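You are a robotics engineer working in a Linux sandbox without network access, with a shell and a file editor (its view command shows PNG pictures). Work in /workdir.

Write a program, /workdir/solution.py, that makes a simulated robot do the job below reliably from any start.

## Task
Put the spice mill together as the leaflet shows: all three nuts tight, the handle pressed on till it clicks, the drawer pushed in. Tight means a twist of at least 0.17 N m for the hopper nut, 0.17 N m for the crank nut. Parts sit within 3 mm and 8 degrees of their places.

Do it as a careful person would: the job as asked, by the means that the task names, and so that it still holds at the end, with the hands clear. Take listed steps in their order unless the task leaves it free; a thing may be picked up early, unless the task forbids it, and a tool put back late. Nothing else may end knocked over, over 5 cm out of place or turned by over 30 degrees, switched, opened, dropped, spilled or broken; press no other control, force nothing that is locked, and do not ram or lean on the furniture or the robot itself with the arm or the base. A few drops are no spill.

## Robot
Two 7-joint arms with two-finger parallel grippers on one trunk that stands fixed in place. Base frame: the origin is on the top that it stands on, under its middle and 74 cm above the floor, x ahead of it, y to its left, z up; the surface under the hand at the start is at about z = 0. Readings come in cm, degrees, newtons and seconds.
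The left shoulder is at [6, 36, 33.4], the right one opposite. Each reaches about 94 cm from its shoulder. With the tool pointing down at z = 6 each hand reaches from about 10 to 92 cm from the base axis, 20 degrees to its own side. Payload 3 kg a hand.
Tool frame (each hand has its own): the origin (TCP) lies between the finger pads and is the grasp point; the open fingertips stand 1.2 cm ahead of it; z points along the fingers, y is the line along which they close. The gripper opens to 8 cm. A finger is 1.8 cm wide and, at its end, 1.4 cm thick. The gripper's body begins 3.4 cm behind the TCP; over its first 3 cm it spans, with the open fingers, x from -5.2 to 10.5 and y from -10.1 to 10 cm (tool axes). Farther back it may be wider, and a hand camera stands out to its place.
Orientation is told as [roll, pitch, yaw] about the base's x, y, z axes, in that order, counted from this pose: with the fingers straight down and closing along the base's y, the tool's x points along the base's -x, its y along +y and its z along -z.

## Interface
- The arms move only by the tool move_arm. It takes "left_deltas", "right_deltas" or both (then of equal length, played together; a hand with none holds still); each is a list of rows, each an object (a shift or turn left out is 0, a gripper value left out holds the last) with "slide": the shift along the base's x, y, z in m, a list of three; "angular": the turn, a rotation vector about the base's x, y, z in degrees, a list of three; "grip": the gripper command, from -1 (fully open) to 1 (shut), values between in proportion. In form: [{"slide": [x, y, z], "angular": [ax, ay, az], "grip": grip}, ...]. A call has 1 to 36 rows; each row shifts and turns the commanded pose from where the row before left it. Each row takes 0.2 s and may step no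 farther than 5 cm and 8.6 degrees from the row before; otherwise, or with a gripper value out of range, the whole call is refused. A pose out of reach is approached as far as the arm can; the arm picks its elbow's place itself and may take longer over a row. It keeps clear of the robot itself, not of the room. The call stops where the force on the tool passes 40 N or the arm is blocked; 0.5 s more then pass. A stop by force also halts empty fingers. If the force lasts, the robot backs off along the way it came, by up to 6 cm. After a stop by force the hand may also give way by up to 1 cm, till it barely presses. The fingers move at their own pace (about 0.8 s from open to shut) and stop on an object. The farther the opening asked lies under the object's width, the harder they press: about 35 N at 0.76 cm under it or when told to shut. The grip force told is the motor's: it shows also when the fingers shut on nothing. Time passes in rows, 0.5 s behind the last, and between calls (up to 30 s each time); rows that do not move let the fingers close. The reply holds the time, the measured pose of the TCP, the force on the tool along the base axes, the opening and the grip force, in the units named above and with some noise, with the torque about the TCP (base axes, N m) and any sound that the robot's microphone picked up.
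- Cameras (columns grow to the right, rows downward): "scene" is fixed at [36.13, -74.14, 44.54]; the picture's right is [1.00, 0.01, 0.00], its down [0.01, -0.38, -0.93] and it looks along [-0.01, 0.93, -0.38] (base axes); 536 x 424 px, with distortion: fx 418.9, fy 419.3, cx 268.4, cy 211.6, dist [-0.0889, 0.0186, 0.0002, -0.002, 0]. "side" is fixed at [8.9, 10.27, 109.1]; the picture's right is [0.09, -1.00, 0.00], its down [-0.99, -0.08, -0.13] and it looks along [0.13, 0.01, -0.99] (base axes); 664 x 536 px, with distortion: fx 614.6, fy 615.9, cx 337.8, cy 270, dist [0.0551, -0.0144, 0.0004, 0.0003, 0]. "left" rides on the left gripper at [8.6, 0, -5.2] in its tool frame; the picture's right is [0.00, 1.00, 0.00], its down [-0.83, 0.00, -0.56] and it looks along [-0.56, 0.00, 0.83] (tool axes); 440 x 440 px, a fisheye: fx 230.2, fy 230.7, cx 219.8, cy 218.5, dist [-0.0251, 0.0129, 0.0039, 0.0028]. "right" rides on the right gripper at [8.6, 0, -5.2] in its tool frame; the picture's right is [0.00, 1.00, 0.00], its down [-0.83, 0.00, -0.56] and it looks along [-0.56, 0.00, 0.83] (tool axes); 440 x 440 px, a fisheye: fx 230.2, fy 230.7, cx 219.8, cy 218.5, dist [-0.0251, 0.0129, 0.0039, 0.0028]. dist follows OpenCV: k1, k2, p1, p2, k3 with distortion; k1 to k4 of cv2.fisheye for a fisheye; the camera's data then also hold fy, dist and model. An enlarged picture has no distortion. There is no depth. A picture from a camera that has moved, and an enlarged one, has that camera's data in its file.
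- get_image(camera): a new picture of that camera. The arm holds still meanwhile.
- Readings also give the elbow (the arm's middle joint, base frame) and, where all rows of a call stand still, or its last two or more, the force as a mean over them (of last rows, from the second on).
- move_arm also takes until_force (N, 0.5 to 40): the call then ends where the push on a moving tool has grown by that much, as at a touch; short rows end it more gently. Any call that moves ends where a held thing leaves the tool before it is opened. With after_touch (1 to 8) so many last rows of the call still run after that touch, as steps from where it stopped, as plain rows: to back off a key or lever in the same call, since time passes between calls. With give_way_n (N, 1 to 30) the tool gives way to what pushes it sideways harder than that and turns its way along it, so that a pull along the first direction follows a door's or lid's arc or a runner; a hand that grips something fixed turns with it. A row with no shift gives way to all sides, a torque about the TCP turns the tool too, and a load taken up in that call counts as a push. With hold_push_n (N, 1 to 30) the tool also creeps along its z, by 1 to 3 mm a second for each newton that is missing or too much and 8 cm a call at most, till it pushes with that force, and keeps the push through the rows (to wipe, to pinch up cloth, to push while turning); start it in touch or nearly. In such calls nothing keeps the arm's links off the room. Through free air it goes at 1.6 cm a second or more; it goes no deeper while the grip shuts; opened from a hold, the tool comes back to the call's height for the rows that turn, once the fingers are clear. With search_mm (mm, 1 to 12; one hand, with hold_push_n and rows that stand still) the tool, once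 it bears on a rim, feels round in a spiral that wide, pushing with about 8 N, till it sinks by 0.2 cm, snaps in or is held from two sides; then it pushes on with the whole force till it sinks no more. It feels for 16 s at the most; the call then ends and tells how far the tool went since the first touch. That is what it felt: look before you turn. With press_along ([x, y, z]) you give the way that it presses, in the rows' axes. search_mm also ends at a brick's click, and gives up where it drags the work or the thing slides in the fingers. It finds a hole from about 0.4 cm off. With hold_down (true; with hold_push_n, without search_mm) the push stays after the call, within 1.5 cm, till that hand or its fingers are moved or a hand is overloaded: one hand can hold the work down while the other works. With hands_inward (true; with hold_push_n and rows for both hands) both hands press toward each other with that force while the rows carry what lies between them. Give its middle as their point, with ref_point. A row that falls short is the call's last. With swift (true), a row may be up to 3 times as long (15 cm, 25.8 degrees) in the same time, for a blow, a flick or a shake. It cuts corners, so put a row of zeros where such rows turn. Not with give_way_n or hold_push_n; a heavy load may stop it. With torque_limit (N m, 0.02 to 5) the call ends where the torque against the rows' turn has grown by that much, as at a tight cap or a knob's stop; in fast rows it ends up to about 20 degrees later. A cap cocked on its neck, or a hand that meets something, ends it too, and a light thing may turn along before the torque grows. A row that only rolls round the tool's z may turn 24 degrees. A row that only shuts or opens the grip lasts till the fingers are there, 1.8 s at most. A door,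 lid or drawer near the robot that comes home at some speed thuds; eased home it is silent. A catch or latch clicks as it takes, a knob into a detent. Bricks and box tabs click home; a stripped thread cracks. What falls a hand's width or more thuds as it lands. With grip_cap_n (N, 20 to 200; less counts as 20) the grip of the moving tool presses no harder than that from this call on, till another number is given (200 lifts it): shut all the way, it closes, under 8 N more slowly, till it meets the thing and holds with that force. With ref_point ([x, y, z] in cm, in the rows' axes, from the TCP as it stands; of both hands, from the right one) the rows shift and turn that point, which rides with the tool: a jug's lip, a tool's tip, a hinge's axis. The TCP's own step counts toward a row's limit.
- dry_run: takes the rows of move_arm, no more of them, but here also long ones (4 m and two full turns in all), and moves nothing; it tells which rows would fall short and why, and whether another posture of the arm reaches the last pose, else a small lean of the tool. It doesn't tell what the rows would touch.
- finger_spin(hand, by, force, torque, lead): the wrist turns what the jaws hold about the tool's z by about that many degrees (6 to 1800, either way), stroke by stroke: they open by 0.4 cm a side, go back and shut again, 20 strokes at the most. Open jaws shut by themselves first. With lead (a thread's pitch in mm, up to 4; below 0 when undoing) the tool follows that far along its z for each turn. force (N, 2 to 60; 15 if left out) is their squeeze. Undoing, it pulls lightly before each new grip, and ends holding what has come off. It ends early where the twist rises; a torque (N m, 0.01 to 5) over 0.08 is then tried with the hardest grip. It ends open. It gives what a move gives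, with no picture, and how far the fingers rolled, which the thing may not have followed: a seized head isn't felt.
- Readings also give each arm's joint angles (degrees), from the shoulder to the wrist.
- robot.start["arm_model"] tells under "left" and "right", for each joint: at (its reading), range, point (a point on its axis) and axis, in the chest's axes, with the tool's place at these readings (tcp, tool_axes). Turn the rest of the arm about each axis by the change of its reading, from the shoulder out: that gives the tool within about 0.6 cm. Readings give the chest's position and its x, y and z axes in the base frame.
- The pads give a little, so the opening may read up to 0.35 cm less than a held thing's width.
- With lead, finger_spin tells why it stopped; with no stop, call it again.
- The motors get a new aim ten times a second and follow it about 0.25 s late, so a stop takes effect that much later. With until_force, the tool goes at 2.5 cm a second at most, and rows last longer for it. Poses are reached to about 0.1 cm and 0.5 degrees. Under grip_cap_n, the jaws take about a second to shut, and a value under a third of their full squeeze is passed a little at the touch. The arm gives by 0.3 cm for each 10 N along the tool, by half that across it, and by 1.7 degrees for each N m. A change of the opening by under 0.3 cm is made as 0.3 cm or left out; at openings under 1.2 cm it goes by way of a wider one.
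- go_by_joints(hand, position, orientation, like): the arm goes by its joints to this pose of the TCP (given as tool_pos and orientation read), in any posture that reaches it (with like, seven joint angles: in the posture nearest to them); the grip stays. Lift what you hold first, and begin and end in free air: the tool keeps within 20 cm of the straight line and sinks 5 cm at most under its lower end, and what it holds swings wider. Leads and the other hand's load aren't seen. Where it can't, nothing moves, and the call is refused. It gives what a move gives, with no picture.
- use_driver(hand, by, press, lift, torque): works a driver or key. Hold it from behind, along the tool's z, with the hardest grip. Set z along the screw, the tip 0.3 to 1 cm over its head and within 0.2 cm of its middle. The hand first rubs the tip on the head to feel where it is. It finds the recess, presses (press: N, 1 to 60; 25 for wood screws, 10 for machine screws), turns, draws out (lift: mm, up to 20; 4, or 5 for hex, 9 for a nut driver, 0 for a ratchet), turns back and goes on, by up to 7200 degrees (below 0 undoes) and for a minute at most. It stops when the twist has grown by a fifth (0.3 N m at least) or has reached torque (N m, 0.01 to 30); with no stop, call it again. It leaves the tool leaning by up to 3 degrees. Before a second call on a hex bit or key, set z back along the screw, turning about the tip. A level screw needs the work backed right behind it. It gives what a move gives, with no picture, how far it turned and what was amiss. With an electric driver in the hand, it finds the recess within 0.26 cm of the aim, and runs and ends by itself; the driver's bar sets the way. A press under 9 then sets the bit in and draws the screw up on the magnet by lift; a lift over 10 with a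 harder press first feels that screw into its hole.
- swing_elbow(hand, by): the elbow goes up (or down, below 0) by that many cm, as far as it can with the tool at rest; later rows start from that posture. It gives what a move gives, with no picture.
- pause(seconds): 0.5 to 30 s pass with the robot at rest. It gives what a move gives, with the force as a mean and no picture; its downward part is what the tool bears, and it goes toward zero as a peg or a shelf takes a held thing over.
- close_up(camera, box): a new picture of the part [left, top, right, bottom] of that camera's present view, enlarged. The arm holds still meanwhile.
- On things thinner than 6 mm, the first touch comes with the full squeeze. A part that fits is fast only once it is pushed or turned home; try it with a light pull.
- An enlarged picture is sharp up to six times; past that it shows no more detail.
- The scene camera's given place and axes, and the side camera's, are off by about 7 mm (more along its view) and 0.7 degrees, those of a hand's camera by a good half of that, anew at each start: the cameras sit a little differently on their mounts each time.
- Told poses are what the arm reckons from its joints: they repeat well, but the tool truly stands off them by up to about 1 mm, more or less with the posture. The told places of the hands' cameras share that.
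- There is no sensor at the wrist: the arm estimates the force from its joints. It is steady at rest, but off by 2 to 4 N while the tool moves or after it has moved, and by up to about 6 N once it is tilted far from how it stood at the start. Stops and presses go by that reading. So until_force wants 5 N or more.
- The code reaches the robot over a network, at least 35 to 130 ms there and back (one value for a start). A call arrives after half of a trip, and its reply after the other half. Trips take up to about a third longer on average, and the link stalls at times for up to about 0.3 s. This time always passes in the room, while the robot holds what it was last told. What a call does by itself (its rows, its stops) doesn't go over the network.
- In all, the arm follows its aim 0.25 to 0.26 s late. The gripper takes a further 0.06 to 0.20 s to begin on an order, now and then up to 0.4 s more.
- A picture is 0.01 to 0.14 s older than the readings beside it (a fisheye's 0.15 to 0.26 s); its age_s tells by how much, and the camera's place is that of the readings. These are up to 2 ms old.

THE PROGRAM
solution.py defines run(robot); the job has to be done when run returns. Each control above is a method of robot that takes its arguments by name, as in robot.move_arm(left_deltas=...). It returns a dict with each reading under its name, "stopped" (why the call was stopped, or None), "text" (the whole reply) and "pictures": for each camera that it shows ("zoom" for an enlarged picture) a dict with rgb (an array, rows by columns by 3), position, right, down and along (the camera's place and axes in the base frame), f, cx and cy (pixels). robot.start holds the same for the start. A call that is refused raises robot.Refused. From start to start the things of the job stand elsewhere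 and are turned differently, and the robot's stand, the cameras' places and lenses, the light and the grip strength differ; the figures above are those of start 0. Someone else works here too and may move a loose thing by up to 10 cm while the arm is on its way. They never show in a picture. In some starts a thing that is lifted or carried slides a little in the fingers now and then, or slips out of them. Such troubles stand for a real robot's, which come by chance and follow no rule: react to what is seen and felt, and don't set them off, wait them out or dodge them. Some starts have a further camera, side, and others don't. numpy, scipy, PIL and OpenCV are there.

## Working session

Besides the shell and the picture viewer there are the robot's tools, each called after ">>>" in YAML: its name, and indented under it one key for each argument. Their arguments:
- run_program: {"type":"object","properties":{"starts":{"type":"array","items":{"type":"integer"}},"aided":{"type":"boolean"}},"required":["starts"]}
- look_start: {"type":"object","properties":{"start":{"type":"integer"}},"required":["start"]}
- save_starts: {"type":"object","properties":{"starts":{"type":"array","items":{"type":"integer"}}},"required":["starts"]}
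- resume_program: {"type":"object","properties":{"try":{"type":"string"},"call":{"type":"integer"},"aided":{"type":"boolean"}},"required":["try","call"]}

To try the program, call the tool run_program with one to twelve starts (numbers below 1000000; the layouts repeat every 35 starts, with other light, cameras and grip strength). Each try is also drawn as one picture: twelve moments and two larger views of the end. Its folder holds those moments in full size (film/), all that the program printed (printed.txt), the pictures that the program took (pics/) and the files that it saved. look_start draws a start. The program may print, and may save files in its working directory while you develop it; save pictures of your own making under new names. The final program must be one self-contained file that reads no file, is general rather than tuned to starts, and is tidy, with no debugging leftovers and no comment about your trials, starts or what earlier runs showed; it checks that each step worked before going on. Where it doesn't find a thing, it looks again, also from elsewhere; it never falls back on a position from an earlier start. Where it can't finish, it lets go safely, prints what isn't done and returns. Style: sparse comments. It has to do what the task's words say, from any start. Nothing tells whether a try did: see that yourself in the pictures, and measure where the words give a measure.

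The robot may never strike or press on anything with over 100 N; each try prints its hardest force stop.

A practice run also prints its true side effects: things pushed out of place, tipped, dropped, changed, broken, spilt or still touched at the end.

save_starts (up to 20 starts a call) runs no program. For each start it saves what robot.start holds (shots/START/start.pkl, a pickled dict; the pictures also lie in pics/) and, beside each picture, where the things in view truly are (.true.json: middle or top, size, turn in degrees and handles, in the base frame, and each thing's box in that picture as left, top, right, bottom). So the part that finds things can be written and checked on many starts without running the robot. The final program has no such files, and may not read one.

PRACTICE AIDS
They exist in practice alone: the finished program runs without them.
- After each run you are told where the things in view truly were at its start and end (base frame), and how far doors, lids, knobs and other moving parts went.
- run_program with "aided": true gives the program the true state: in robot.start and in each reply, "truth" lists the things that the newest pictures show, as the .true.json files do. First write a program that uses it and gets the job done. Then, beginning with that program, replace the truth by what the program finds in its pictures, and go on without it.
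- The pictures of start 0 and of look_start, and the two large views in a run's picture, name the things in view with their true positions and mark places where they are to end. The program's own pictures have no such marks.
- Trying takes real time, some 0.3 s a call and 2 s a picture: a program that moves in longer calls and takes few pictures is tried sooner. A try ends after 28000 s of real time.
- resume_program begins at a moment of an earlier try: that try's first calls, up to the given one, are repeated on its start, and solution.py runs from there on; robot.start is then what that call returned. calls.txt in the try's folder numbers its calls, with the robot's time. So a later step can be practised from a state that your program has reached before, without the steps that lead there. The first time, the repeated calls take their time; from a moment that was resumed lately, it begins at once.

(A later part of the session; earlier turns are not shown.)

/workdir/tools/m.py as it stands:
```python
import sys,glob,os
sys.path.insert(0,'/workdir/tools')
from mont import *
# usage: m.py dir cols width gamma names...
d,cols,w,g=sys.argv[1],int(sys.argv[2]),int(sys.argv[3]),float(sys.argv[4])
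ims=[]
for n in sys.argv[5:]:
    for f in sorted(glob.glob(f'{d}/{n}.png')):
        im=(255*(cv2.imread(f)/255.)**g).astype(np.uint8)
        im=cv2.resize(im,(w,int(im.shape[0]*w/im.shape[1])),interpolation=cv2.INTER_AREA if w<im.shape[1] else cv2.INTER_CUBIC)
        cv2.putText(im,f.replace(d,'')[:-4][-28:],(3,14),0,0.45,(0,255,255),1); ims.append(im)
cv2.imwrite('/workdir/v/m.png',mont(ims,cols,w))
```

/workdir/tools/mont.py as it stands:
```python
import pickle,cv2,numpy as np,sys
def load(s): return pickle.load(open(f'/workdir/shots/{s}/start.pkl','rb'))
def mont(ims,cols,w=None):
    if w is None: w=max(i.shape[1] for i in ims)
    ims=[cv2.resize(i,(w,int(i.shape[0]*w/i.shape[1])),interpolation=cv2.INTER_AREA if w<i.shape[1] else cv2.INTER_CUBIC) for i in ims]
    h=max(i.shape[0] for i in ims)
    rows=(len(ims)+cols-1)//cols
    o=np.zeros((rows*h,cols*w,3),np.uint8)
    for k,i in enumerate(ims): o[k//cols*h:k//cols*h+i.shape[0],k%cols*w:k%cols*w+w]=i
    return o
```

>>> run_program:
  starts: [40,42,44,45,48,49,54,57]
  aided: true

```text
start 40: the program ran to its end; ended at 153 s after 134 calls; force stops 0; side effects: none; picture: runs/049_start40/film.png
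truly, at the start (base frame, cm): spice mill case middle [40.2, 5.2, 5.3], turned -42.0 degrees; burr spindle middle [38.2, 25.5, 6.2], turned -76.0 degrees; burr ring middle [21.6, 18.4, 1.2], turned -147.0 degrees; mill hopper middle [52.0, 43.5, 2.3], turned -173.0 degrees; spindle collar middle [24.1, 25.2, 0.6], turned 20.0 degrees; mill crank middle [27.2, -34.7, 1.2], turned 12.0 degrees; mill drawer middle [31.5, -18.0, 1.9], turned 174.0 degrees; hopper nut middle [43.0, -16.9, 0.7], turned -107.0 degrees; hopper nut middle [20.0, -27.5, 0.7], turned -16.0 degrees; crank nut middle [24.8, -2.4, 1.0], turned -74.0 degrees; crank handle middle [7.6, -13.0, 1.3], turned 54.0 degrees; mill leaflet middle [64.0, 4.0, 13.3], turned -92.0 degrees; spindle holder middle [38.2, 25.5, 0.9], turned -76.0 degrees
truly, at the end (base frame, cm): spice mill case middle [40.2, 5.2, 5.3], turned -42.0 degrees; burr spindle middle [38.2, 25.5, 6.2], turned -76.0 degrees; burr ring middle [21.6, 18.4, 1.2], turned -147.0 degrees; mill hopper middle [52.0, 43.5, 2.3], turned -173.0 degrees; spindle collar middle [24.1, 25.2, 0.6], turned 20.0 degrees; mill crank middle [27.2, -34.7, 1.2], turned 12.0 degrees; mill drawer middle [38.8, 3.6, 2.9], turned -42.0 degrees; hopper nut middle [43.0, -16.9, 0.7], turned -107.0 degrees; hopper nut middle [20.0, -27.5, 0.7], turned -16.0 degrees; crank nut middle [24.8, -2.4, 1.0], turned -74.0 degrees; crank handle middle [7.6, -13.0, 1.3], turned 54.0 degrees
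the spice mill is together

start 42: the program ran to its end; ended at 376 s after 350 calls; force stops 1, the hardest at 40 N; side effects: none; picture: runs/049_start42/film.png
truly, at the start (base frame, cm): spice mill case middle [35.0, -13.4, 5.3], turned -90.0 degrees; burr spindle middle [32.3, 0.9, 6.2], turned -91.0 degrees; burr ring middle [48.1, -8.7, 1.2], turned -154.0 degrees; mill hopper middle [19.4, 10.6, 2.3], turned 75.0 degrees; spindle collar middle [40.1, 16.3, 0.6], turned 33.0 degrees; mill crank middle [46.9, -51.7, 1.2], turned 171.0 degrees; mill drawer middle [36.8, -36.4, 1.9], turned 35.0 degrees; hopper nut middle [15.8, -14.9, 0.7], turned -50.0 degrees; hopper nut middle [24.2, -6.9, 0.7], turned -60.0 degrees; crank nut middle [28.6, -62.0, 1.0], turned -116.0 degrees; crank handle middle [20.3, -51.2, 1.3], turned -100.0 degrees; mill leaflet middle [63.6, -9.8, 13.3], turned -87.0 degrees; spindle holder middle [32.3, 0.9, 0.9], turned -91.0 degrees
truly, at the end (base frame, cm): spice mill case middle [35.2, -13.5, 5.3], turned -89.0 degrees; burr spindle middle [32.3, 0.9, 6.2], turned -91.0 degrees; burr ring middle [48.1, -8.7, 1.2], turned -154.0 degrees; mill hopper middle [19.4, 10.6, 2.3], turned 75.0 degrees; spindle collar middle [40.1, 16.3, 0.6], turned 33.0 degrees; mill crank middle [46.9, -51.7, 1.2], turned 171.0 degrees; mill drawer middle [33.0, -13.4, 2.9], turned -89.0 degrees; hopper nut middle [15.0, -14.9, 0.7], turned -47.0 degrees; hopper nut middle [24.2, -6.9, 0.7], turned -60.0 degrees; crank nut middle [28.6, -62.0, 1.0], turned -116.0 degrees; crank handle middle [20.3, -51.2, 1.3], turned -100.0 degrees
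trying again: the drawer does not go in
trying again: the drawer does not go in
the spice mill is together

start 44: the program ran to its end; ended at 770 s after 695 calls; force stops 0; side effects: none; picture: runs/049_start44/film.png
truly, at the start (base frame, cm): spice mill case middle [39.4, 4.1, 5.3], turned -91.0 degrees; burr spindle middle [28.0, 27.0, 6.2], turned -80.0 degrees; burr ring middle [61.5, 24.9, 1.2], turned 96.0 degrees; mill hopper middle [15.7, 5.1, 2.3], turned -93.0 degrees; spindle collar middle [39.3, 27.2, 0.6], turned 18.0 degrees; mill crank middle [27.0, -12.3, 1.2], turned -116.0 degrees; mill drawer middle [39.4, -13.9, 1.9], turned -83.0 degrees; hopper nut middle [9.3, -18.0, 0.7], turned -53.0 degrees; hopper nut middle [26.0, 7.7, 0.7], turned -170.0 degrees; crank nut middle [40.5, -27.2, 1.0], turned -145.0 degrees; crank handle middle [20.3, -24.5, 1.3], turned 174.0 degrees; mill leaflet middle [59.9, -3.7, 13.3], turned -85.0 degrees; spindle holder middle [28.0, 27.0, 0.9], turned -80.0 degrees
truly, at the end (base frame, cm): spice mill case middle [44.5, 4.7, 5.3], turned -96.0 degrees; burr spindle middle [28.0, 27.0, 6.2], turned -80.0 degrees; burr ring middle [61.5, 24.9, 1.2], turned 96.0 degrees; mill hopper middle [15.7, 5.1, 2.3], turned -93.0 degrees; spindle collar middle [39.3, 27.2, 0.6], turned 18.0 degrees; mill crank middle [27.0, -12.3, 1.2], turned -116.0 degrees; mill drawer middle [42.0, 44.0, 1.9], turned 0.0 degrees; hopper nut middle [9.3, -18.0, 0.7], turned -53.0 degrees; hopper nut middle [31.0, 11.9, 0.7], turned -149.0 degrees; crank nut middle [40.5, -27.2, 1.0], turned -145.0 degrees; crank handle middle [20.3, -24.5, 1.3], turned 174.0 degrees
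trying again: the case is not where it was
trying again: the drawer does not go in
trying again: the drawer does not go in
trying again: the case is not where it was
trying again: the drawer is not seen well in the fingers
trying again: the drawer is not seen well in the fingers
trying again: the drawer has shifted in the fingers
trying again: the drawer had to be put down as it hung
trying again: the drawer does not go in
trying again: the drawer is not seen well in the fingers
trying again: the drawer slipped out of the fingers
trying again: the drawer does not go in
stopping: too many tries
not done: drawer pushed in

start 45: the program ran to its end; ended at 199 s after 172 calls; force stops 0; side effects: none; picture: runs/049_start45/film.png
truly, at the start (base frame, cm): spice mill case middle [40.3, -1.8, 5.3], turned 6.0 degrees; burr spindle middle [48.1, 26.9, 6.2], turned -90.0 degrees; burr ring middle [38.1, 15.1, 1.2], turned -43.0 degrees; mill hopper middle [20.8, 24.3, 2.3], turned 73.0 degrees; spindle collar middle [34.3, 41.7, 0.6], turned -74.0 degrees; mill crank middle [24.7, 2.2, 1.2], turned 109.0 degrees; mill drawer middle [37.3, -22.9, 1.9], turned -21.0 degrees; hopper nut middle [25.5, -7.4, 0.7], turned 21.0 degrees; hopper nut middle [39.7, -33.8, 0.7], turned -103.0 degrees; crank nut middle [11.2, 6.6, 1.0], turned 74.0 degrees; crank handle middle [22.8, -23.7, 1.3], turned -70.0 degrees; mill leaflet middle [64.1, 9.0, 13.3], turned -88.0 degrees; spindle holder middle [48.1, 26.9, 0.9], turned -90.0 degrees
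truly, at the end (base frame, cm): spice mill case middle [40.3, -1.8, 5.3], turned 6.0 degrees; burr spindle middle [48.1, 26.9, 6.2], turned -90.0 degrees; burr ring middle [38.1, 15.1, 1.2], turned -43.0 degrees; mill hopper middle [20.8, 24.3, 2.3], turned 73.0 degrees; spindle collar middle [34.3, 41.7, 0.6], turned -74.0 degrees; mill crank middle [24.7, 2.2, 1.2], turned 109.0 degrees; mill drawer middle [40.5, -3.9, 2.9], turned 6.0 degrees; hopper nut middle [25.5, -7.4, 0.7], turned 21.0 degrees; hopper nut middle [39.7, -33.8, 0.7], turned -103.0 degrees; crank nut middle [11.2, 6.6, 1.0], turned 74.0 degrees; crank handle middle [22.8, -23.7, 1.3], turned -70.0 degrees
trying again: the drawer is not home
the spice mill is together

start 48: the program ran to its end; ended at 1288 s after 1205 calls; force stops 0; side effects: none; picture: runs/049_start48/film.png
truly, at the start (base frame, cm): spice mill case middle [28.2, 7.7, 5.3], turned 93.0 degrees; burr spindle middle [38.5, 30.0, 6.2], turned -110.0 degrees; burr ring middle [24.5, 24.8, 1.2], turned 80.0 degrees; mill hopper middle [28.3, 45.4, 2.3], turned -13.0 degrees; spindle collar middle [14.8, 19.8, 0.6], turned 57.0 degrees; mill crank middle [46.6, 1.1, 1.2], turned 16.0 degrees; mill drawer middle [35.7, -12.5, 1.9], turned 53.0 degrees; hopper nut middle [11.0, 7.0, 0.7], turned 90.0 degrees; hopper nut middle [39.7, 6.9, 0.7], turned -76.0 degrees; crank nut middle [17.6, -4.8, 1.0], turned 39.0 degrees; crank handle middle [19.3, -11.9, 1.3], turned 19.0 degrees; mill leaflet middle [63.1, 6.2, 13.3], turned -90.0 degrees; spindle holder middle [38.5, 30.0, 0.9], turned -110.0 degrees
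truly, at the end (base frame, cm): spice mill case middle [28.2, 7.7, 5.3], turned 93.0 degrees; burr spindle middle [38.5, 30.0, 6.2], turned -110.0 degrees; burr ring middle [24.5, 24.8, 1.2], turned 80.0 degrees; mill hopper middle [28.3, 45.4, 2.3], turned -13.0 degrees; spindle collar middle [14.8, 19.8, 0.6], turned 57.0 degrees; mill crank middle [46.6, 1.1, 1.2], turned 16.0 degrees; mill drawer middle [34.8, -24.0, 1.9], turned 90.0 degrees; hopper nut middle [11.0, 7.0, 0.7], turned 90.0 degrees; hopper nut middle [36.2, 5.2, 0.7], turned -72.0 degrees; crank nut middle [17.6, -4.8, 1.0], turned 39.0 degrees; crank handle middle [19.3, -11.9, 1.3], turned 19.0 degrees
trying again: the drawer does not go in
trying again: the drawer does not go in
trying again: the drawer does not go in
trying again: the drawer does not go in
trying again: the drawer had to be tipped over
trying again: the drawer is not where it was
trying again: the drawer had to be tipped over
trying again: the drawer had to be tipped over
trying again: the drawer does not go in
trying again: the drawer does not go in
trying again: the drawer does not go in
trying again: the drawer does not go in
stopping: too many tries
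not done: drawer pushed in

start 49: the program ran to its end; ended at 295 s after 260 calls; force stops 1, the hardest at 40 N; side effects: none; picture: runs/049_start49/film.png
truly, at the start (base frame, cm): spice mill case middle [34.8, 0.0, 5.3], turned -83.0 degrees; burr spindle middle [35.3, 15.2, 6.2], turned -79.0 degrees; burr ring middle [39.5, 40.2, 1.2], turned -130.0 degrees; mill hopper middle [16.5, -8.0, 2.3], turned -85.0 degrees; spindle collar middle [38.0, 33.1, 0.6], turned -48.0 degrees; mill crank middle [20.5, -48.0, 1.2], turned -45.0 degrees; mill drawer middle [44.0, -26.6, 1.9], turned 135.0 degrees; hopper nut middle [47.2, 7.9, 0.7], turned -10.0 degrees; hopper nut middle [21.6, -34.7, 0.7], turned 5.0 degrees; crank nut middle [22.9, -27.3, 1.0], turned 169.0 degrees; crank handle middle [29.7, -19.3, 1.3], turned -167.0 degrees; mill leaflet middle [64.1, -8.6, 13.3], turned -91.0 degrees; spindle holder middle [35.3, 15.2, 0.9], turned -79.0 degrees
truly, at the end (base frame, cm): spice mill case middle [34.8, 0.0, 5.3], turned -83.0 degrees; burr spindle middle [35.4, 15.3, 6.2], turned -78.0 degrees; burr ring middle [39.5, 40.2, 1.2], turned -130.0 degrees; mill hopper middle [16.0, -8.8, 2.3], turned -86.0 degrees; spindle collar middle [38.0, 33.1, 0.6], turned -48.0 degrees; mill crank middle [20.5, -48.0, 1.2], turned -45.0 degrees; mill drawer middle [32.7, -0.3, 2.9], turned -83.0 degrees; hopper nut middle [47.2, 7.9, 0.7], turned -10.0 degrees; hopper nut middle [21.6, -34.7, 0.7], turned 5.0 degrees; crank nut middle [22.9, -27.3, 1.0], turned 169.0 degrees; crank handle middle [29.7, -19.3, 1.3], turned -167.0 degrees
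trying again: the drawer is not where it was
trying again: the case is not where it was
trying again: the case is not where it was
trying again: the right hand did not get there: stopped in row 2 (right hand): the force on the tool passed its limit at 40 N (the readings are from after the stop); the commanded pose is now the measured one
the spice mill is together

start 54: the program ran to its end; ended at 181 s after 160 calls; force stops 1, the hardest at 40 N; side effects: none; picture: runs/049_start54/film.png
truly, at the start (base frame, cm): spice mill case middle [40.0, 7.3, 5.3], turned -77.0 degrees; burr spindle middle [43.6, 23.6, 6.2], turned -68.0 degrees; burr ring middle [12.2, 5.8, 1.2], turned 163.0 degrees; mill hopper middle [23.4, 33.7, 2.3], turned 101.0 degrees; spindle collar middle [59.1, 25.3, 0.6], turned 38.0 degrees; mill crank middle [41.5, -23.8, 1.2], turned 32.0 degrees; mill drawer middle [42.8, -11.5, 1.9], turned -2.0 degrees; hopper nut middle [20.6, -4.8, 0.7], turned 99.0 degrees; hopper nut middle [30.2, -20.5, 0.7], turned 111.0 degrees; crank nut middle [30.4, -9.0, 1.0], turned 76.0 degrees; crank handle middle [10.9, -22.0, 1.3], turned -8.0 degrees; mill leaflet middle [62.5, -1.5, 13.3], turned -87.0 degrees; spindle holder middle [43.6, 23.6, 0.9], turned -68.0 degrees
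truly, at the end (base frame, cm): spice mill case middle [40.0, 7.3, 5.3], turned -77.0 degrees; burr spindle middle [43.6, 23.6, 6.2], turned -68.0 degrees; burr ring middle [12.2, 5.8, 1.2], turned 163.0 degrees; mill hopper middle [23.4, 33.7, 2.3], turned 101.0 degrees; spindle collar middle [59.1, 25.3, 0.6], turned 38.0 degrees; mill crank middle [41.5, -23.8, 1.2], turned 32.0 degrees; mill drawer middle [37.9, 6.9, 2.9], turned -77.0 degrees; hopper nut middle [20.6, -4.8, 0.7], turned 99.0 degrees; hopper nut middle [30.2, -20.5, 0.7], turned 111.0 degrees; crank nut middle [30.4, -9.0, 1.0], turned 76.0 degrees; crank handle middle [10.9, -22.0, 1.3], turned -8.0 degrees
trying again: the fingers do not get to the drawer
the spice mill is together

start 57: the program ran to its end; ended at 533 s after 496 calls; force stops 0; side effects: none; picture: runs/049_start57/film.png
truly, at the start (base frame, cm): spice mill case middle [35.8, 0.6, 5.3], turned -96.0 degrees; burr spindle middle [35.0, 19.5, 6.2], turned -121.0 degrees; burr ring middle [26.4, 16.7, 1.2], turned -24.0 degrees; mill hopper middle [13.5, 9.2, 2.3], turned 63.0 degrees; spindle collar middle [49.8, 15.6, 0.6], turned -58.0 degrees; mill crank middle [30.2, -18.2, 1.2], turned 119.0 degrees; mill drawer middle [45.1, -18.8, 1.9], turned -100.0 degrees; hopper nut middle [47.7, -0.7, 0.7], turned -90.0 degrees; hopper nut middle [48.7, -32.5, 0.7], turned 19.0 degrees; crank nut middle [22.1, -7.7, 1.0], turned -137.0 degrees; crank handle middle [5.0, -11.5, 1.3], turned -83.0 degrees; mill leaflet middle [63.9, -6.8, 13.3], turned -88.0 degrees; spindle holder middle [35.0, 19.5, 0.9], turned -121.0 degrees
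truly, at the end (base frame, cm): spice mill case middle [35.8, 0.6, 5.3], turned -96.0 degrees; burr spindle middle [35.0, 19.5, 6.2], turned -121.0 degrees; burr ring middle [26.4, 16.7, 1.2], turned -24.0 degrees; mill hopper middle [13.5, 9.2, 2.3], turned 63.0 degrees; spindle collar middle [49.8, 15.6, 0.6], turned -58.0 degrees; mill crank middle [30.2, -18.2, 1.2], turned 119.0 degrees; mill drawer middle [33.6, 0.7, 2.9], turned -96.0 degrees; hopper nut middle [47.7, -0.7, 0.7], turned -90.0 degrees; hopper nut middle [48.7, -32.5, 0.7], turned 19.0 degrees; crank nut middle [22.1, -7.7, 1.0], turned -137.0 degrees; crank handle middle [5.0, -11.5, 1.3], turned -83.0 degrees
trying again: the drawer does not go in
trying again: the drawer does not go in
trying again: the drawer does not go in
trying again: the drawer does not go in
the spice mill is together
```

```bash
cd /workdir; for s in 40 45 54 57; do echo == $s; sed -n '/STEP drawer/,$p' runs/049_start$s/log.txt | grep -v -e showing -e 'found case' -e twists -e 'changed by as much' -e CHECKP -e aligned -e 'sight case' | sed 's/  */ /g; s/\[ /[/g; s/ M\[[^]]*\]//; s/ w1.* g.*//' | cut -c1-150 | head -42; done
```

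```text
== 40
[78s #76] STEP drawer pushed in
[78s #76] fit plan drawer left 1.46 1.74 [-0. -2.05 1.7 ] ypr[90. 0. 0.]
[82s #80] sight drawer 0.59 [31.67 -14.84 -0. ] ypr[174.7 0. 0. ] moved [0.08 0.18 -0. ] ypr[0.3 0. 0. ]
[87s #84] gripped pos[31.85, -12.81, 1.75] o[0.2, 0.0, -95.5] F[0.6, -1.4, 3.2]
[90s #87] inspect drawer 0.66 change [-0.1 -0.05 -0.08] ypr[0. 0. 0.] err 0.3 tilt 0/0
[105s #98] inspect drawer 0.62 change [-0.06 0.08 0.01] ypr[-0.1 1.5 -0.1] err 0.2 tilt 0/2
[107s #101] inspect drawer 0.61 change [0.04 -0. -0.02] ypr[0. 0. 0.] err 0.3 tilt 1/0
[120s #112] pecked [0. 0. 0.] -0.19 pos[29.82, -6.36, 2.63] o[0.2, -1.5, 47.8] F[-1.6, -2.3, 0.2]
[123s #113] slid [0. 0.01 0.01] pos[31.47, -4.59, 2.67] o[0.2, -1.4, 47.8] F[-0.8, -0.4, 2.0]
[125s #116] TRUE mill drawer rel [0.08 -7.86 2.9 ] yaw 0 tilt 2 [0.7, 5.1]
[140s #121] closed -0.23414283991604073 pos[33.48, -2.01, 3.45] o[0.1, 44.8, -131.9] F[1.1, -3.2, 2.0] w0.0 g25.7 [0. -9.75 3.34] ypr[-90. 45. 0.]
[145s #127] offset drawer 0.68 [-0.01 0.16 0.02] ypr[0. 0.1 -1.2]
[145s #128] TRUE mill drawer rel [0.03 -2.13 2.9 ] yaw 0 tilt 0 [1.0, 4.9]
== 45
[88s #82] STEP drawer pushed in
[88s #82] fit plan drawer left 0.55 0.32 [4. 2.21 2.64] ypr[-90. 15. 0.]
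[95s #87] sight drawer 0.54 [36.2 -26. -0. ] ypr[-21.2 0. 0. ] moved [0.01 -0.03 0. ] ypr[0.1 0. 0. ]
[103s #94] gripped pos[40.71, -25.4, 2.64] o[-0.1, 14.9, -111.0] F[0.2, 0.9, 0.5] w0.38 g37.8
[105s #97] inspect drawer 0.56 change [0.03 -0.04 -0.04] ypr[0. 0. 0.] err 0.1 tilt 0/0
[107s #101] inspect drawer 0.58 change [-0.07 0.07 0.01] ypr[0. 1.6 -0.2] err 0.1 tilt 0/2
[114s #109] inspect drawer 0.62 change [-0.02 0.01 -0.16] ypr[0. 0. 0.] err 0.1 tilt 1/0
[125s #120] pecked [0. 0. 0.] 1.41 pos[45.44, -14.12, 3.42] o[-0.1, 13.1, -84.1] F[-1.3, -0.1, 1.2] w0.38 g37.9
[132s #127] pecked [0. 0. -0.15] 1.38 pos[45.37, -14.1, 3.33] o[-0.2, 13.1, -84.0] F[-1.0, 0.1, 1.1] w0.38 g38.0
[142s #134] pecked [0.15 0.01 -0.15] -0.07 pos[45.46, -12.63, 3.39] o[-0.1, 12.9, -84.1] F[-1.2, -1.7, 3.9] w0.38 g38.2
[144s #135] slid [0.01 -0.19 0.2 ] pos[45.14, -10.31, 3.51] o[-0.3, 12.6, -84.1] F[0.7, -5.4, 6.9] w0.38 g37.8
[148s #138] TRUE mill drawer rel [-0.12 -7.83 2.9 ] yaw 0 tilt 2 [0.7, 5.1]
[161s #143] closed -0.09415983646959318 pos[41.12, -11.57, 3.28] o[-0.2, 45.1, -84.8] F[-2.5, 1.8, -1.1] w0.0 g29.2 [-0. -9.75 3.34] ypr[-90. 45. 0.]
[166s #149] offset drawer 0.48 [-0.01 -0.3 -0. ] ypr[0.4 -0.1 -0.4]
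[166s #150] TRUE mill drawer rel [-0.02 -2.11 2.9 ] yaw 0 tilt 0 [1.0, 4.9]
[166s #150] FAILED the drawer is not home
[187s #161] closed -0.08762563134580884 pos[41.31, -11.54, 3.56] o[0.2, 46.0, -84.3] F[-1.9, 0.2, -1.3] w0.0 g29.0 [0. -9.75 3.34] ypr[-90. 45. 0.]
[192s #167] offset drawer 0.54 [-0.01 0.05 -0.02] ypr[-0.1 -0.1 1.4]
[192s #168] TRUE mill drawer rel [-0.02 -2.11 2.9 ] yaw 0 tilt 0 [1.0, 4.9]
== 54
[92s #86] STEP drawer pushed in
[92s #86] fit plan drawer right 0.87 1.74 [0. -2.05 1.7 ] ypr[90. 0. 0.]
[99s #93] sight drawer 0.53 [42.66 -14.4 0. ] ypr[-1.7 0. 0. ] moved [-0.13 0.11 -0. ] ypr[-0.1 0. 0. ]
[101s #94] move_arm says ['stopped in row 2 (right hand): the force on the tool passed its limit at 40 N (the readings are from after the stop); the c
[102s #95] FAILED the fingers do not get to the drawer
[115s #110] found drawer 0.7 0.68 True [1. 0.94 1. ] RIGHT off 0.1 turned 0 [43. -15.]
[115s #110] fit plan drawer left 1.3 1.74 [0. -2.14 1.69] ypr[-90. 15. 0.]
[123s #114] sight drawer 0.57 [42.8 -14.88 -0. ] ypr[-1.4 0. 0. ] moved [-0. -0.02 -0. ] ypr[0.2 0. 0. ]
[128s #118] gripped pos[42.78, -17.02, 1.66] o[-0.2, 14.7, -91.4] F[0.9, 1.8, 0.0]
[131s #121] inspect drawer 0.46 change [-0.05 0.15 -0.01] ypr[-0.3 0.6 0. ] err 0.2 tilt 0/1
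[136s #126] inspect drawer 0.41 change [0.01 -0.03 0.07] ypr[0. 0. 0.] err 0.2 tilt 0/1
[139s #130] inspect drawer 0.44 change [0.03 -0.03 0.01] ypr[0. 0. 0.] err 0.2 tilt 1/0
[151s #138] pecked [0. 0. 0.] -0.27 pos[24.92, 3.52, 2.76] o[-0.4, 14.1, -167.0] F[1.0, -0.1, -1.5]
[153s #139] slid [0.02 -0.02 -0.02] pos[27.2, 4.07, 2.72] o[0.0, 14.0, -166.5] F[0.6, -2.5, -2.1]
[156s #142] TRUE mill drawer rel [0.16 -7.74 2.9 ] yaw 1 tilt 2 [0.7, 5.1]
[168s #147] closed 0.044118419335703186 pos[30.54, 4.57, 3.53] o[-0.5, 45.7, -151.9] F[-4.8, -2.3, -0.5] w0.0 g22.1 [0.11 -9.9 3.36] ypr[-75. 43. 0.]
[174s #153] offset drawer 0.71 [-0.05 0.11 0.03] ypr[0. -0.2 -0.8]
[174s #154] TRUE mill drawer rel [-0.08 -2.14 2.9 ] yaw 0 tilt 0 [1.0, 4.9]
== 57
[86s #88] STEP drawer pushed in
[86s #88] fit plan drawer left 1.2 0.32 [4. 2.21 2.64] ypr[-90. 15. 0.]
[96s #95] sight drawer 0.59 [41.72 -18.2 -0. ] ypr[-99. 0. 0.] moved [-0.3 -0.26 0. ] ypr[1.4 0. 0. ]
[104s #101] gripped pos[43.3, -22.5, 2.62] o[0.0, 15.1, 171.4] F[-0.4, -1.8, 0.5] w0.34 g42.9
[106s #104] inspect drawer 0.59 change [-0.04 -0.06 -0.12] ypr[-1.3 0.5 0.2] err 0.2 tilt 0/0
[111s #110] inspect drawer 0.57 change [-0.01 0.02 0.04] ypr[0. 0. 0.] err 0.2 tilt 0/0
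[116s #117] inspect drawer 0.53 change [0.16 -0.01 -0.07] ypr[-0.7 -0.3 -0.7] err 0.2 tilt 0/1
[124s #123] pecked [0. 0. 0.] 1.3 pos[22.6, -1.85, 3.46] o[-1.1, 14.6, 173.7] F[-0.3, 0.6, 0.2] w0.34 g43.4
[130s #130] pecked [-0. -0. -0.15] 1.39 pos[22.51, -1.81, 3.33] o[-1.1, 15.1, 173.6] F[-2.4, 0.2, 3.1] w0.34 g43.3
[136s #134] pecked [-0.01 -0.15 -0.15] 0.35 pos[23.52, -2.16, 3.34] o[-0.9, 14.6, 173.4] F[0.0, -0.6, 3.4] w0.34 g42.9
[138s #135] slid [-2.32 0.14 0.07] pos[24.15, -2.25, 3.36] o[-0.7, 14.9, 173.6] F[0.0, 0.5, 0.5] w0.34 g43.6
[138s #135] FAILED the drawer does not go in
[160s #155] inspect drawer 0.52 change [-0.08 -0.02 -0.01] ypr[0. 1.9 0. ] err 0.3 tilt 3/2
[163s #159] inspect drawer 0.58 change [0.05 0.04 -0.18] ypr[-0.2 0.7 -1.5] err 0.2 tilt 2/2
[174s #170] pecked [0. 0. 0.] 1.35 pos[22.6, -1.69, 3.2] o[-2.5, 12.2, 174.0] F[-1.7, 0.5, 1.5] w0.34 g42.9
[178s #173] pecked [-0. -0. -0.15] 1.46 pos[22.48, -1.82, 3.15] o[-2.6, 12.4, 173.3] F[-2.5, 0.1, 1.8] w0.34 g43.1
[183s #178] pecked [-0.01 -0.15 -0.15] 1.26 pos[22.66, -1.98, 3.12] o[-2.4, 12.6, 173.1] F[-1.9, -2.1, 0.8] w0.34 g42.9
[187s #181] pecked [0.01 0.15 -0.15] 1.43 pos[22.53, -1.61, 3.11] o[-2.5, 12.3, 173.8] F[0.5, -1.4, -0.1] w0.34 g43.4
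[192s #186] pecked [-0.02 -0.3 -0.15] 1.18 pos[22.73, -2.09, 3.1] o[-2.6, 12.6, 173.5] F[-0.8, 0.3, -1.6] w0.34 g43.0
[196s #189] pecked [0.02 0.3 -0.15] 1.36 pos[22.61, -1.55, 3.12] o[-2.3, 12.1, 174.0] F[-0.8, 0.1, -1.8] w0.34 g42.8
[202s #196] pecked [0. 0. 0.25] 1.34 pos[22.59, -1.89, 3.5] o[-2.6, 12.5, 174.0] F[-1.6, 0.7, -2.1] w0.34 g43.2
[209s #203] pecked [-0. -0. -0.4] 1.52 pos[22.42, -1.81, 2.88] o[-2.4, 12.4, 173.5] F[-0.1, 0.2, -1.7] w0.34 g42.8
[213s #207] pecked [-0.04 -0.45 -0.2 ] 1.48 pos[22.42, -2.22, 3.06] o[-2.8, 12.3, 173.3] F[-1.8, 0.0, -2.0] w0.34 g43.1
[218s #211] pecked [0.04 0.45 -0.2 ] 1.46 pos[22.53, -1.36, 3.09] o[-2.7, 12.2, 173.6] F[-1.6, -0.2, -1.0] w0.34 g42.7
[219s #212] FAILED the drawer does not go in
[229s #221] inspect drawer 0.52 change [0.02 -0.08 -0.05] ypr[0.3 6.5 0.1] err 0.2 tilt 7/7
[234s #223] put pos[38.01, 41.16, 2.59] o[-2.5, 6.0, -61.2] F[0.4, -1.5, 0.8] w0.34 g42.6
[249s #238] found drawer 0.64 0.68 True [1. 0.94 1. ] FALSE off 60.1 turned 130 [36. 37.]
[249s #238] fit plan drawer left 2.58 0.32 [4. 2.21 2.64] ypr[-90. 15. 0.]
[256s #242] sight drawer 0.72 [35.48 37.21 0. ] ypr[30.2 0. 0. ] moved [-0.15 -0.19 -0. ] ypr[0.2 0. 0. ]
[264s #250] gripped pos[37.79, 41.1, 2.6] o[0.0, 14.7, -59.8] F[1.2, 0.0, -1.4] w0.34 g42.8
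[266s #253] inspect drawer 0.56 change [-0.02 -0.06 -0.15] ypr[-1.5 0. -0.7] err 0.1 tilt 0/1
[266s #253] REFUSED left it found no way there; nothing moved [-45.8 3.8 37.6 162.2 -39.4 25.7 -30.6] [9.1 -2.4 27.6 146.8 -62.3 -13. -57.1] [-7.8 -38
[278s #262] inspect drawer 0.6 change [-0.03 0.02 -0.01] ypr[0. 0. 0.] err 0.2 tilt 0/1
[285s #270] inspect drawer 0.56 change [0.06 0.03 -0.23] ypr[-0.3 0.4 -1.9] err 0.2 tilt 1/2
[296s #281] pecked [0. 0. 0.] 1.29 pos[22.69, -2.09, 3.19] o[-3.0, 14.0, 173.7] F[-0.6, -1.4, 2.4] w0.34 g43.1
[302s #286] pecked [-0. -0. -0.15] 1.16 pos[22.81, -2.14, 3.13] o[-3.0, 14.3, 173.6] F[-2.7, 1.2, 2.5] w0.34 g43.2
[307s #293] pecked [-0.01 -0.15 -0.15] 1.46 pos[22.5, -2.26, 3.06] o[-3.0, 14.4, 173.6] F[-1.5, -0.9, 1.0] w0.34 g43.2
[313s #299] pecked [0.01 0.15 -0.15] 1.41 pos[22.58, -1.99, 3.07] o[-3.0, 14.1, 173.7] F[-2.7, 0.4, -0.1] w0.34 g42.9
[316s #302] pecked [-0.02 -0.3 -0.15] 1.44 pos[22.5, -2.47, 3.09] o[-3.0, 14.1, 173.6] F[-2.6, 0.6, -0.3] w0.34 g43.2
[323s #309] pecked [0.02 0.3 -0.15] 1.43 pos[22.58, -1.82, 3.05] o[-3.0, 14.5, 173.7] F[-2.2, 0.1, -1.1] w0.34 g43.5
[328s #313] pecked [0. 0. 0.25] 1.19 pos[22.78, -2.18, 3.46] o[-2.8, 14.4, 173.7] F[-1.4, -0.3, -0.1] w0.34 g43.2
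```

```bash
cd /workdir; ls runs/049_start57 | grep -e held -e sight_case | grep png | head -14; python3 tools/m.py runs/049_start57 3 480 1 'd*held_drawer' >/dev/null; python3 - <<'EOF'
import cv2
im=cv2.imread('/workdir/v/m.png'); print(im.shape); cv2.imwrite('/workdir/v/m.png',im[:960])
EOF
sed -n '90,96p' runs/049_start54/calls.txt | cut -c1-200; grep -e '#9[0-5]\]' runs/049_start54/log.txt | cut -c1-300; ls runs/049_start54/film runs/049_start54/pics | head -40
```

```text
d005_sight_case.png
d030_held_drawer.png
d031_sight_case.png
d032_held_drawer.png
d033_sight_case.png
d034_held_drawer.png
d037_sight_case.png
d038_held_drawer.png
d039_sight_case.png
d040_held_drawer.png
d041_held_drawer.png
d047_held_drawer.png
d048_sight_case.png
d049_held_drawer.png
(2400, 1440, 3)
90 97.7 s go_by_joints
91 99.4 s go_by_joints
92 99.4 s get_image
93 99.5 s close_up
94 100.8 s move_arm
95 101.9 s move_arm
96 102.6 s move_arm
[99s #93] sight drawer 0.53 [ 42.66 -14.4    0.  ] ypr[-1.7  0.   0. ] moved [-0.13  0.11 -0.  ] ypr[-0.1  0.   0. ]
[101s #94] move_arm says ['stopped in row 2 (right hand): the force on the tool passed its limit at 40 N (the readings are from after the stop); the commanded pose is now the measured one']
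[102s #95] move_arm says ["stopped in row 3 (right hand): the force on the tool changed by as much as was asked; the commanded pose now lies on the row's line, as far along as the tool got"]
[102s #95] FAILED the fingers do not get to the drawer
runs/049_start54/film:
00_0s.png
01_11s.png
02_25s.png
03_41s.png
04_51s.png
05_70s.png
06_83s.png
07_95s.png
08_111s.png
09_136s.png
10_159s.png
11_181s.png

runs/049_start54/pics:
000_left.json
000_left.png
000_right.json
000_right.png
000_scene.json
000_scene.png
000_side.json
000_side.png
004_scene.json
004_scene.png
006_scene.json
006_scene.png
007_right.json
007_right.png
009_scene.json
009_scene.png
011_scene.json
011_scene.png
012_left.json
012_left.png
013_zoom.json
013_zoom.png
016_scene.json
016_scene.png
017_zoom.json
```

View /workdir/v/m.png

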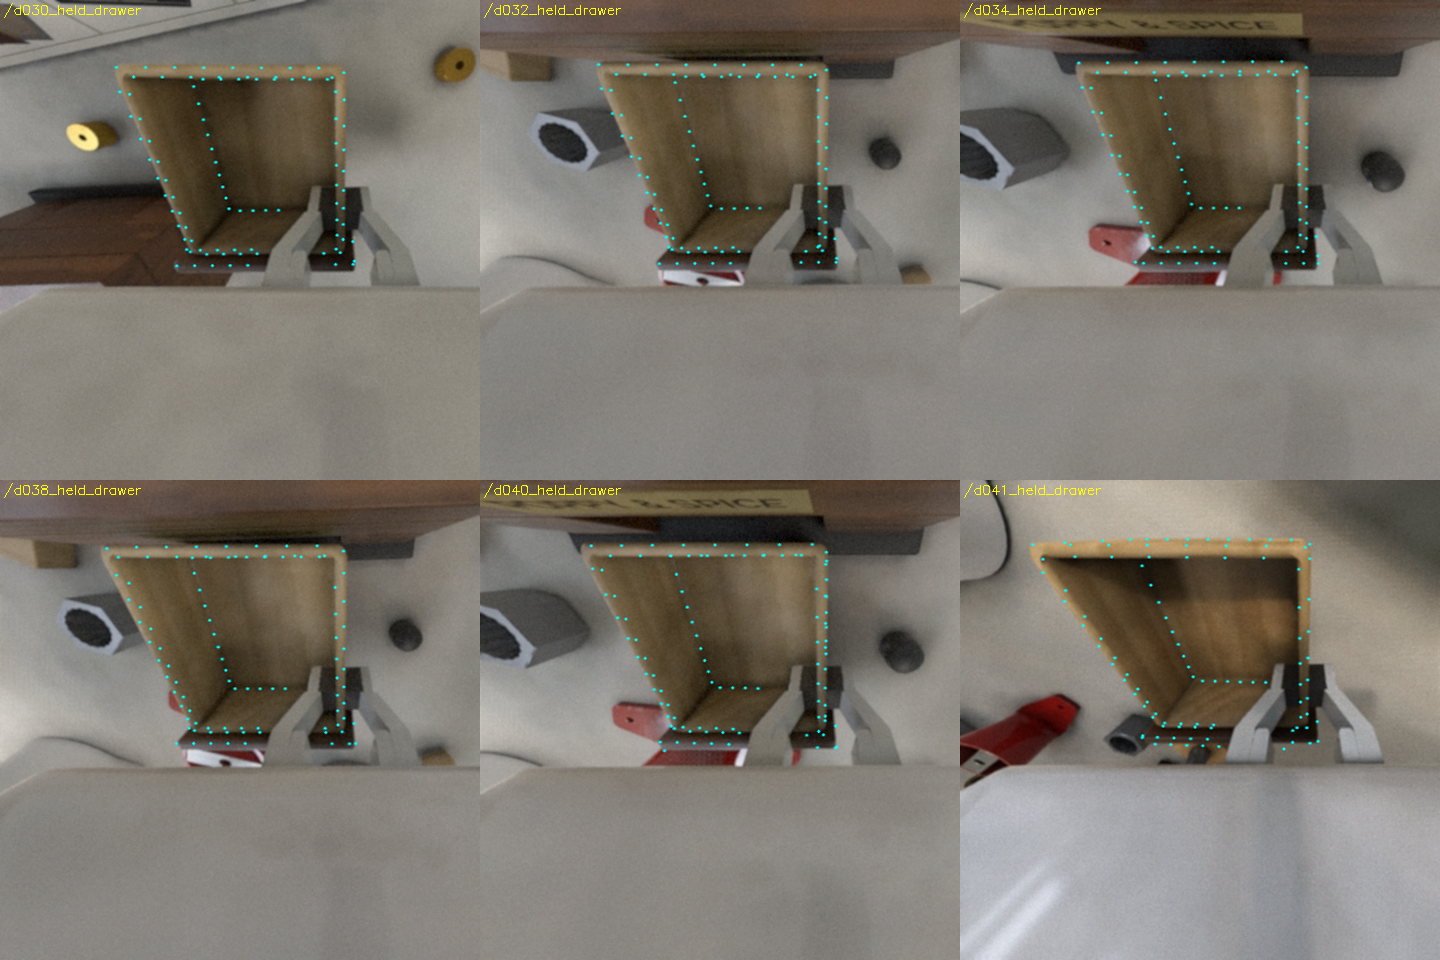

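```bash
cd /workdir; sed -n 60,256p src/c_eye.py; python3 -c "
import json; t=json.load(open('truth_all.json'))['0']; print([x for x in t if 'drawer' in x['name'] or 'case' in x['name']])"
```

```text
            for a in np.arange(8) * np.pi / 8:
                across = np.maximum(xx * np.cos(a) ** 2 + xy * np.sin(2 * a) + yy * np.sin(a) ** 2, 0)
                layer = saturate(np.sqrt(across), 2 * np.sqrt(np.maximum(xx + yy - across, 0))).astype(np.float32)
                layer = cv2.dilate(layer, np.ones((shrink | 1, shrink | 1), np.uint8))[::shrink, ::shrink]
                layers.append(np.pad(cv2.GaussianBlur(layer, (0, 0), 0.8), 1))
            self.slopes['ridges', shrink] = np.array(layers)
        return self.slopes['ridges', shrink], shrink

    def contrast(self, uv, normal, blur):
        """Step in log brightness across and along lines through these pixels."""
        gx, gy = (sample(g, uv) for g in self.slope(blur))
        nx, ny = normal[..., :1], normal[..., 1:]
        return norm(gx * nx + gy * ny) / 3 ** 0.5, norm(gy * nx - gx * ny) / 3 ** 0.5


def sample(image, uv):
    flat = uv.reshape(-1, 2).astype(np.float32)
    padded = np.r_[flat, np.zeros((-len(flat) % 1024, 2), np.float32)].reshape(-1, 1024, 2)
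    values = cv2.remap(image, padded, None, cv2.INTER_LINEAR)
    return values.reshape(-1, *image.shape[2:])[:len(flat)].reshape(uv.shape[:-1] + image.shape[2:])


def saturate(across, along, level=0.04):
    square = np.maximum(across - 0.7 * along, 0) ** 2
    return square / (square + level ** 2)


class Mesh:
    """Surfaces, each stretched over closed loops with equally many points, and loops marked on them."""

    def __init__(self, *surfaces, marks=()):
        triangles, edges, normals = [], [], []
        for loop in marks:
            edges.append(np.stack([loop, np.roll(loop, -1, 0)], 1))
            normals.append(np.tile([X, Y], (len(loop), 1, 1)))
        for loops in surfaces:
            a = np.array(loops, float)
            b = np.roll(a, -1, 1)
            n = np.cross(b[1:] - a[:-1], a[1:] - b[:-1])
            n = np.where(norm(n)[..., None] > 1e-9, unit(n), np.nan)
            triangles += [np.stack(t, 2).reshape(-1, 3, 3) for t in ((a[:-1], b[:-1], b[1:]), (a[:-1], b[1:], a[1:]))]
            for ends, sides in (((a[1:-1], b[1:-1]), (n[:-1], n[1:])), ((a[:-1], a[1:]), (np.roll(n, 1, 1), n))):
                edges.append(np.stack(ends, 2).reshape(-1, 2, 3))
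                normals.append(np.stack(sides, 2).reshape(-1, 2, 3))
        triangles, edges, normals = map(np.concatenate, (triangles, edges, normals))
        self.triangles = triangles[norm(np.cross(*(triangles[:, 1:] - triangles[:, :1]).transpose(1, 0, 2))) > 1e-6]
        bend = (normals[:, 0] * normals[:, 1]).sum(-1)
        keep = (bend < 0.9999) & (norm(edges[:, 1] - edges[:, 0]) > 1e-4)
        self.edges, self.normals, self.sharp = edges[keep], normals[keep], bend[keep] < 0.55
        self.points = np.unique(self.triangles.reshape(-1, 3).round(2), axis=0)

    def joined(self, other, T):
        both = copy.copy(self)
        for name in ('triangles', 'edges', 'points'):
            setattr(both, name, np.r_[getattr(self, name), apply(T, getattr(other, name))])
        both.normals, both.sharp = np.r_[self.normals, other.normals @ T[:3, :3].T], np.r_[self.sharp, other.sharp]
        return both

    def toppled(self, up):
        """The direction in the mesh that is up once it has fallen to rest from standing with this one up."""
        a, b, c = self.triangles.transpose(1, 0, 2)
        arms = np.average((a + b + c) / 3, 0, norm(np.cross(b - a, c - a))) - self.points
        for _ in range(50):
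            arm = arms[(arms @ up).argmax()]
            up = unit(up - 0.06 * unit(arm - (arm @ up) * up))
        return up

    def hides(self, eye, points):
        corners = (self.triangles - eye).transpose(0, 2, 1)
        corners = corners[np.abs(np.linalg.det(corners)) > 1e-6]
        rays = (points - eye).astype(np.float32)
        a, b, c = (rays @ row.T for row in np.linalg.inv(corners).astype(np.float32).transpose(1, 0, 2))
        return ((np.minimum(np.minimum(a, b), c) > -1e-4) & (a + b + c > 1 + 0.08 / norm(rays)[:, None])).any(1)

    def outline(self, eye):
        """The creases and the contour edges as seen from eye."""
        facing = np.einsum('eij,ej->ei', self.normals, self.edges.mean(1) - eye)
        return self.edges[self.sharp | (facing.prod(1) < 0)]


def traced(view, mesh, T, screens=(), count=300):
    """Points and tangents on the outline that shows in this view, less what the screens (mesh, pose) hide."""
    eye = view.pose[:3, 3]
    edges = mesh.outline(apply(inv(T), eye))
    run = edges[:, 1] - edges[:, 0]
    seen = norm(np.cross(run, unit(edges.mean(1) - apply(inv(T), eye)))) + 1e-6
    end = np.cumsum(seen)
    s = (np.arange(10 * count) + 0.5) * end[-1] / (10 * count)
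    i = np.searchsorted(end, s)
    points, tangents = edges[i, 1] - run[i] * ((end[i] - s) / seen[i])[:, None], unit(run[i])
    keep = np.flatnonzero(view.inside(view.project(apply(T, points))))
    keep = keep[::len(keep) // (2 * count) + 1]
    for screen, S in ((mesh, T), *screens):
        keep = keep[~screen.hides(apply(inv(S), eye), apply(inv(S) @ T, points[keep]))]
    return points[keep], tangents[keep]


def drawn(view, T, points, tangents):
    uv = view.project(apply(T, points))
    run = unit(view.project(apply(T, points + 0.01 * tangents)) - uv)
    return uv, run[:, ::-1] * (1, -1)


def extent(uv):
    """A weight toward one for outlines that spread over enough of the picture to tell something."""
    cells = len(np.unique((uv // 4).astype(int), axis=0))
    return cells / (cells + 6)


def matched(view, uv, normal, reach):
    """Offset to the likeliest edge on each normal, and its weight."""
    blur = 1.0 if reach < 5 else 2.0
    t = np.arange(-int(2.5 * reach / blur) - 2, int(2.5 * reach / blur) + 3) * blur
    across, along = view.contrast(uv[:, None] + t[:, None] * normal[:, None], normal[:, None], blur)
    peak = (across[:, 1:-1] >= across[:, 2:]) & (across[:, 1:-1] > across[:, :-2])
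    worth = (saturate(across, along) * (1 + np.minimum(across, 0.5)) * np.exp(-t * t / 2 / reach ** 2))[:, 1:-1] * peak
    rows, i = np.arange(len(uv)), worth.argmax(1)
    a, b, c = (across[rows, i + k] for k in range(3))
    return t[i + 1] + blur * np.clip((a - c) / (2 * (a - 2 * b + c) - 1e-9), -0.5, 0.5), worth[rows, i]


def nudge(x):
    return frame(x[:3], turn(x[3:]))


def fit(views, mesh, pose_of, spread, reach=0.4, screens=(), count=300, mount_of=None, start=None):
    """Finds the parameters, each with this spread about zero, that lay the mesh on the views' edges.

    pose_of(x, view) gives the mesh's pose; returns x and the share of the outline that is seen.
    """
    spread = np.array(spread, float)
    x = np.zeros(len(spread)) if start is None else np.array(start, float)

    def pose(x, view):
        if mount_of:
            view.mount = mount_of(x)
        return pose_of(x, view)

    for stage, share in enumerate((1, 0.7, 0.5, 0.35, 0.25, 0.15, 0.1, 0.05, 0.0, 0.0, 0.0)):
        if stage in (0, 4, 8):
            lines = [traced(v, mesh, pose(x, v), screens(v) if callable(screens) else screens, count) for v in views]
        H, g, found = np.diag(spread ** -2.0), -x / spread ** 2, [np.zeros(20)]
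        for view, (points, tangents) in zip(views, lines):
            if len(points) < 5:
                continue
            T = pose(x, view)
            uv, normal = drawn(view, T, points, tangents)
            pixels = max(1.3, share * reach * view.focal[0] / norm(apply(T, points[0]) - view.pose[:3, 3]))
            offset, weight = matched(view, uv, normal, pixels)
            J = np.stack([((view.project(apply(pose(x + d, view), points)) - uv) * normal).sum(1) / 1e-3
                          for d in 1e-3 * np.eye(len(x))], 1)
            found.append(np.minimum(weight, 1) * extent(uv))
            weight = weight * 60 / count / pixels ** 2
            H, g = H + J.T @ (J * weight[:, None]), g + J.T @ (weight * offset)
        x = x + np.linalg.solve(H, g)
    for view in views:
        pose(x, view)
    return x, np.concatenate(found).mean()


def grid(reach, step, axes=(X, Y)):
    steps = np.arange(-int(reach / step), int(reach / step) + 1) * step
    shifts = np.array(list(itertools.product(steps, repeat=len(axes)))) @ np.array(axes)
    return shifts[norm(shifts) <= reach + 1e-6]


def search(view, mesh, poses, shifts, step, screens=(), keep=1):
    """The poses, each tried with all these shifts, whose outlines best meet the view's edges, as (score, pose)."""
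    eye, found = view.pose, []
    layers, shrink = view.ridges(step * view.focal[0] / norm(poses[0][:3, 3] - eye[:3, 3]))
    for T in poses:
        points, tangents = traced(view, mesh, T, screens, 90)
        if len(points) < 10:
            continue
        uv, normal = drawn(view, T, points, tangents)
        way = np.round(np.arctan2(normal[:, 1], normal[:, 0]) * 8 / np.pi).astype(int) % 8
        local = apply(inv(eye) @ T, points).astype(np.float32) + (shifts @ eye[:3, :3]).astype(np.float32)[:, None]
        cells = np.clip(view.pixels(local) / shrink + 1.5, 0, np.array(layers.shape[:0:-1]) - 1).astype(int)
        score = layers[way, cells[..., 1], cells[..., 0]].sum(1) / (len(points) + 5) * extent(uv)
        for _ in range(keep):
            top = score.argmax()
            found.append((score[top], shifted(T, shifts[top])))
            score = np.where(norm(shifts - shifts[top]) > 2.1 * step, score, 0)
    return sorted(found, key=lambda item: -item[0])[:keep]


def refine(views, mesh, T, spread, reach=0.3, screens=(), axes=np.eye(3), pivot=(0, 0, 0)):
    """Fits a pose near T; spread is that of the shifts along and the turns about these axes."""
    centre = apply(T, pivot)

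    def pose_of(x, _=None):
        R = turn(axes @ x[3:])
        return frame(centre + axes @ x[:3] + R @ (T[:3, 3] - centre), R @ T[:3, :3])

    x, score = fit(views, mesh, pose_of, np.maximum(spread, 1e-3), reach, screens)
    return score, pose_of(x)

[{'name': 'mill drawer', 'centre': [40.5, -8.6, 1.9], 'size': [9.6, 12.3, 3.8], 'yaw': -89.0, 'tilt': 0, 'foot_top_z': [0.0, 3.9]}, {'name': 'spice mill case', 'centre': [34.4, 10.7, 5.3], 'size': [19.0, 13.2, 10.5], 'yaw': -88.0, 'tilt': 0, 'foot_top_z': [0.0, 10.5]}]
```

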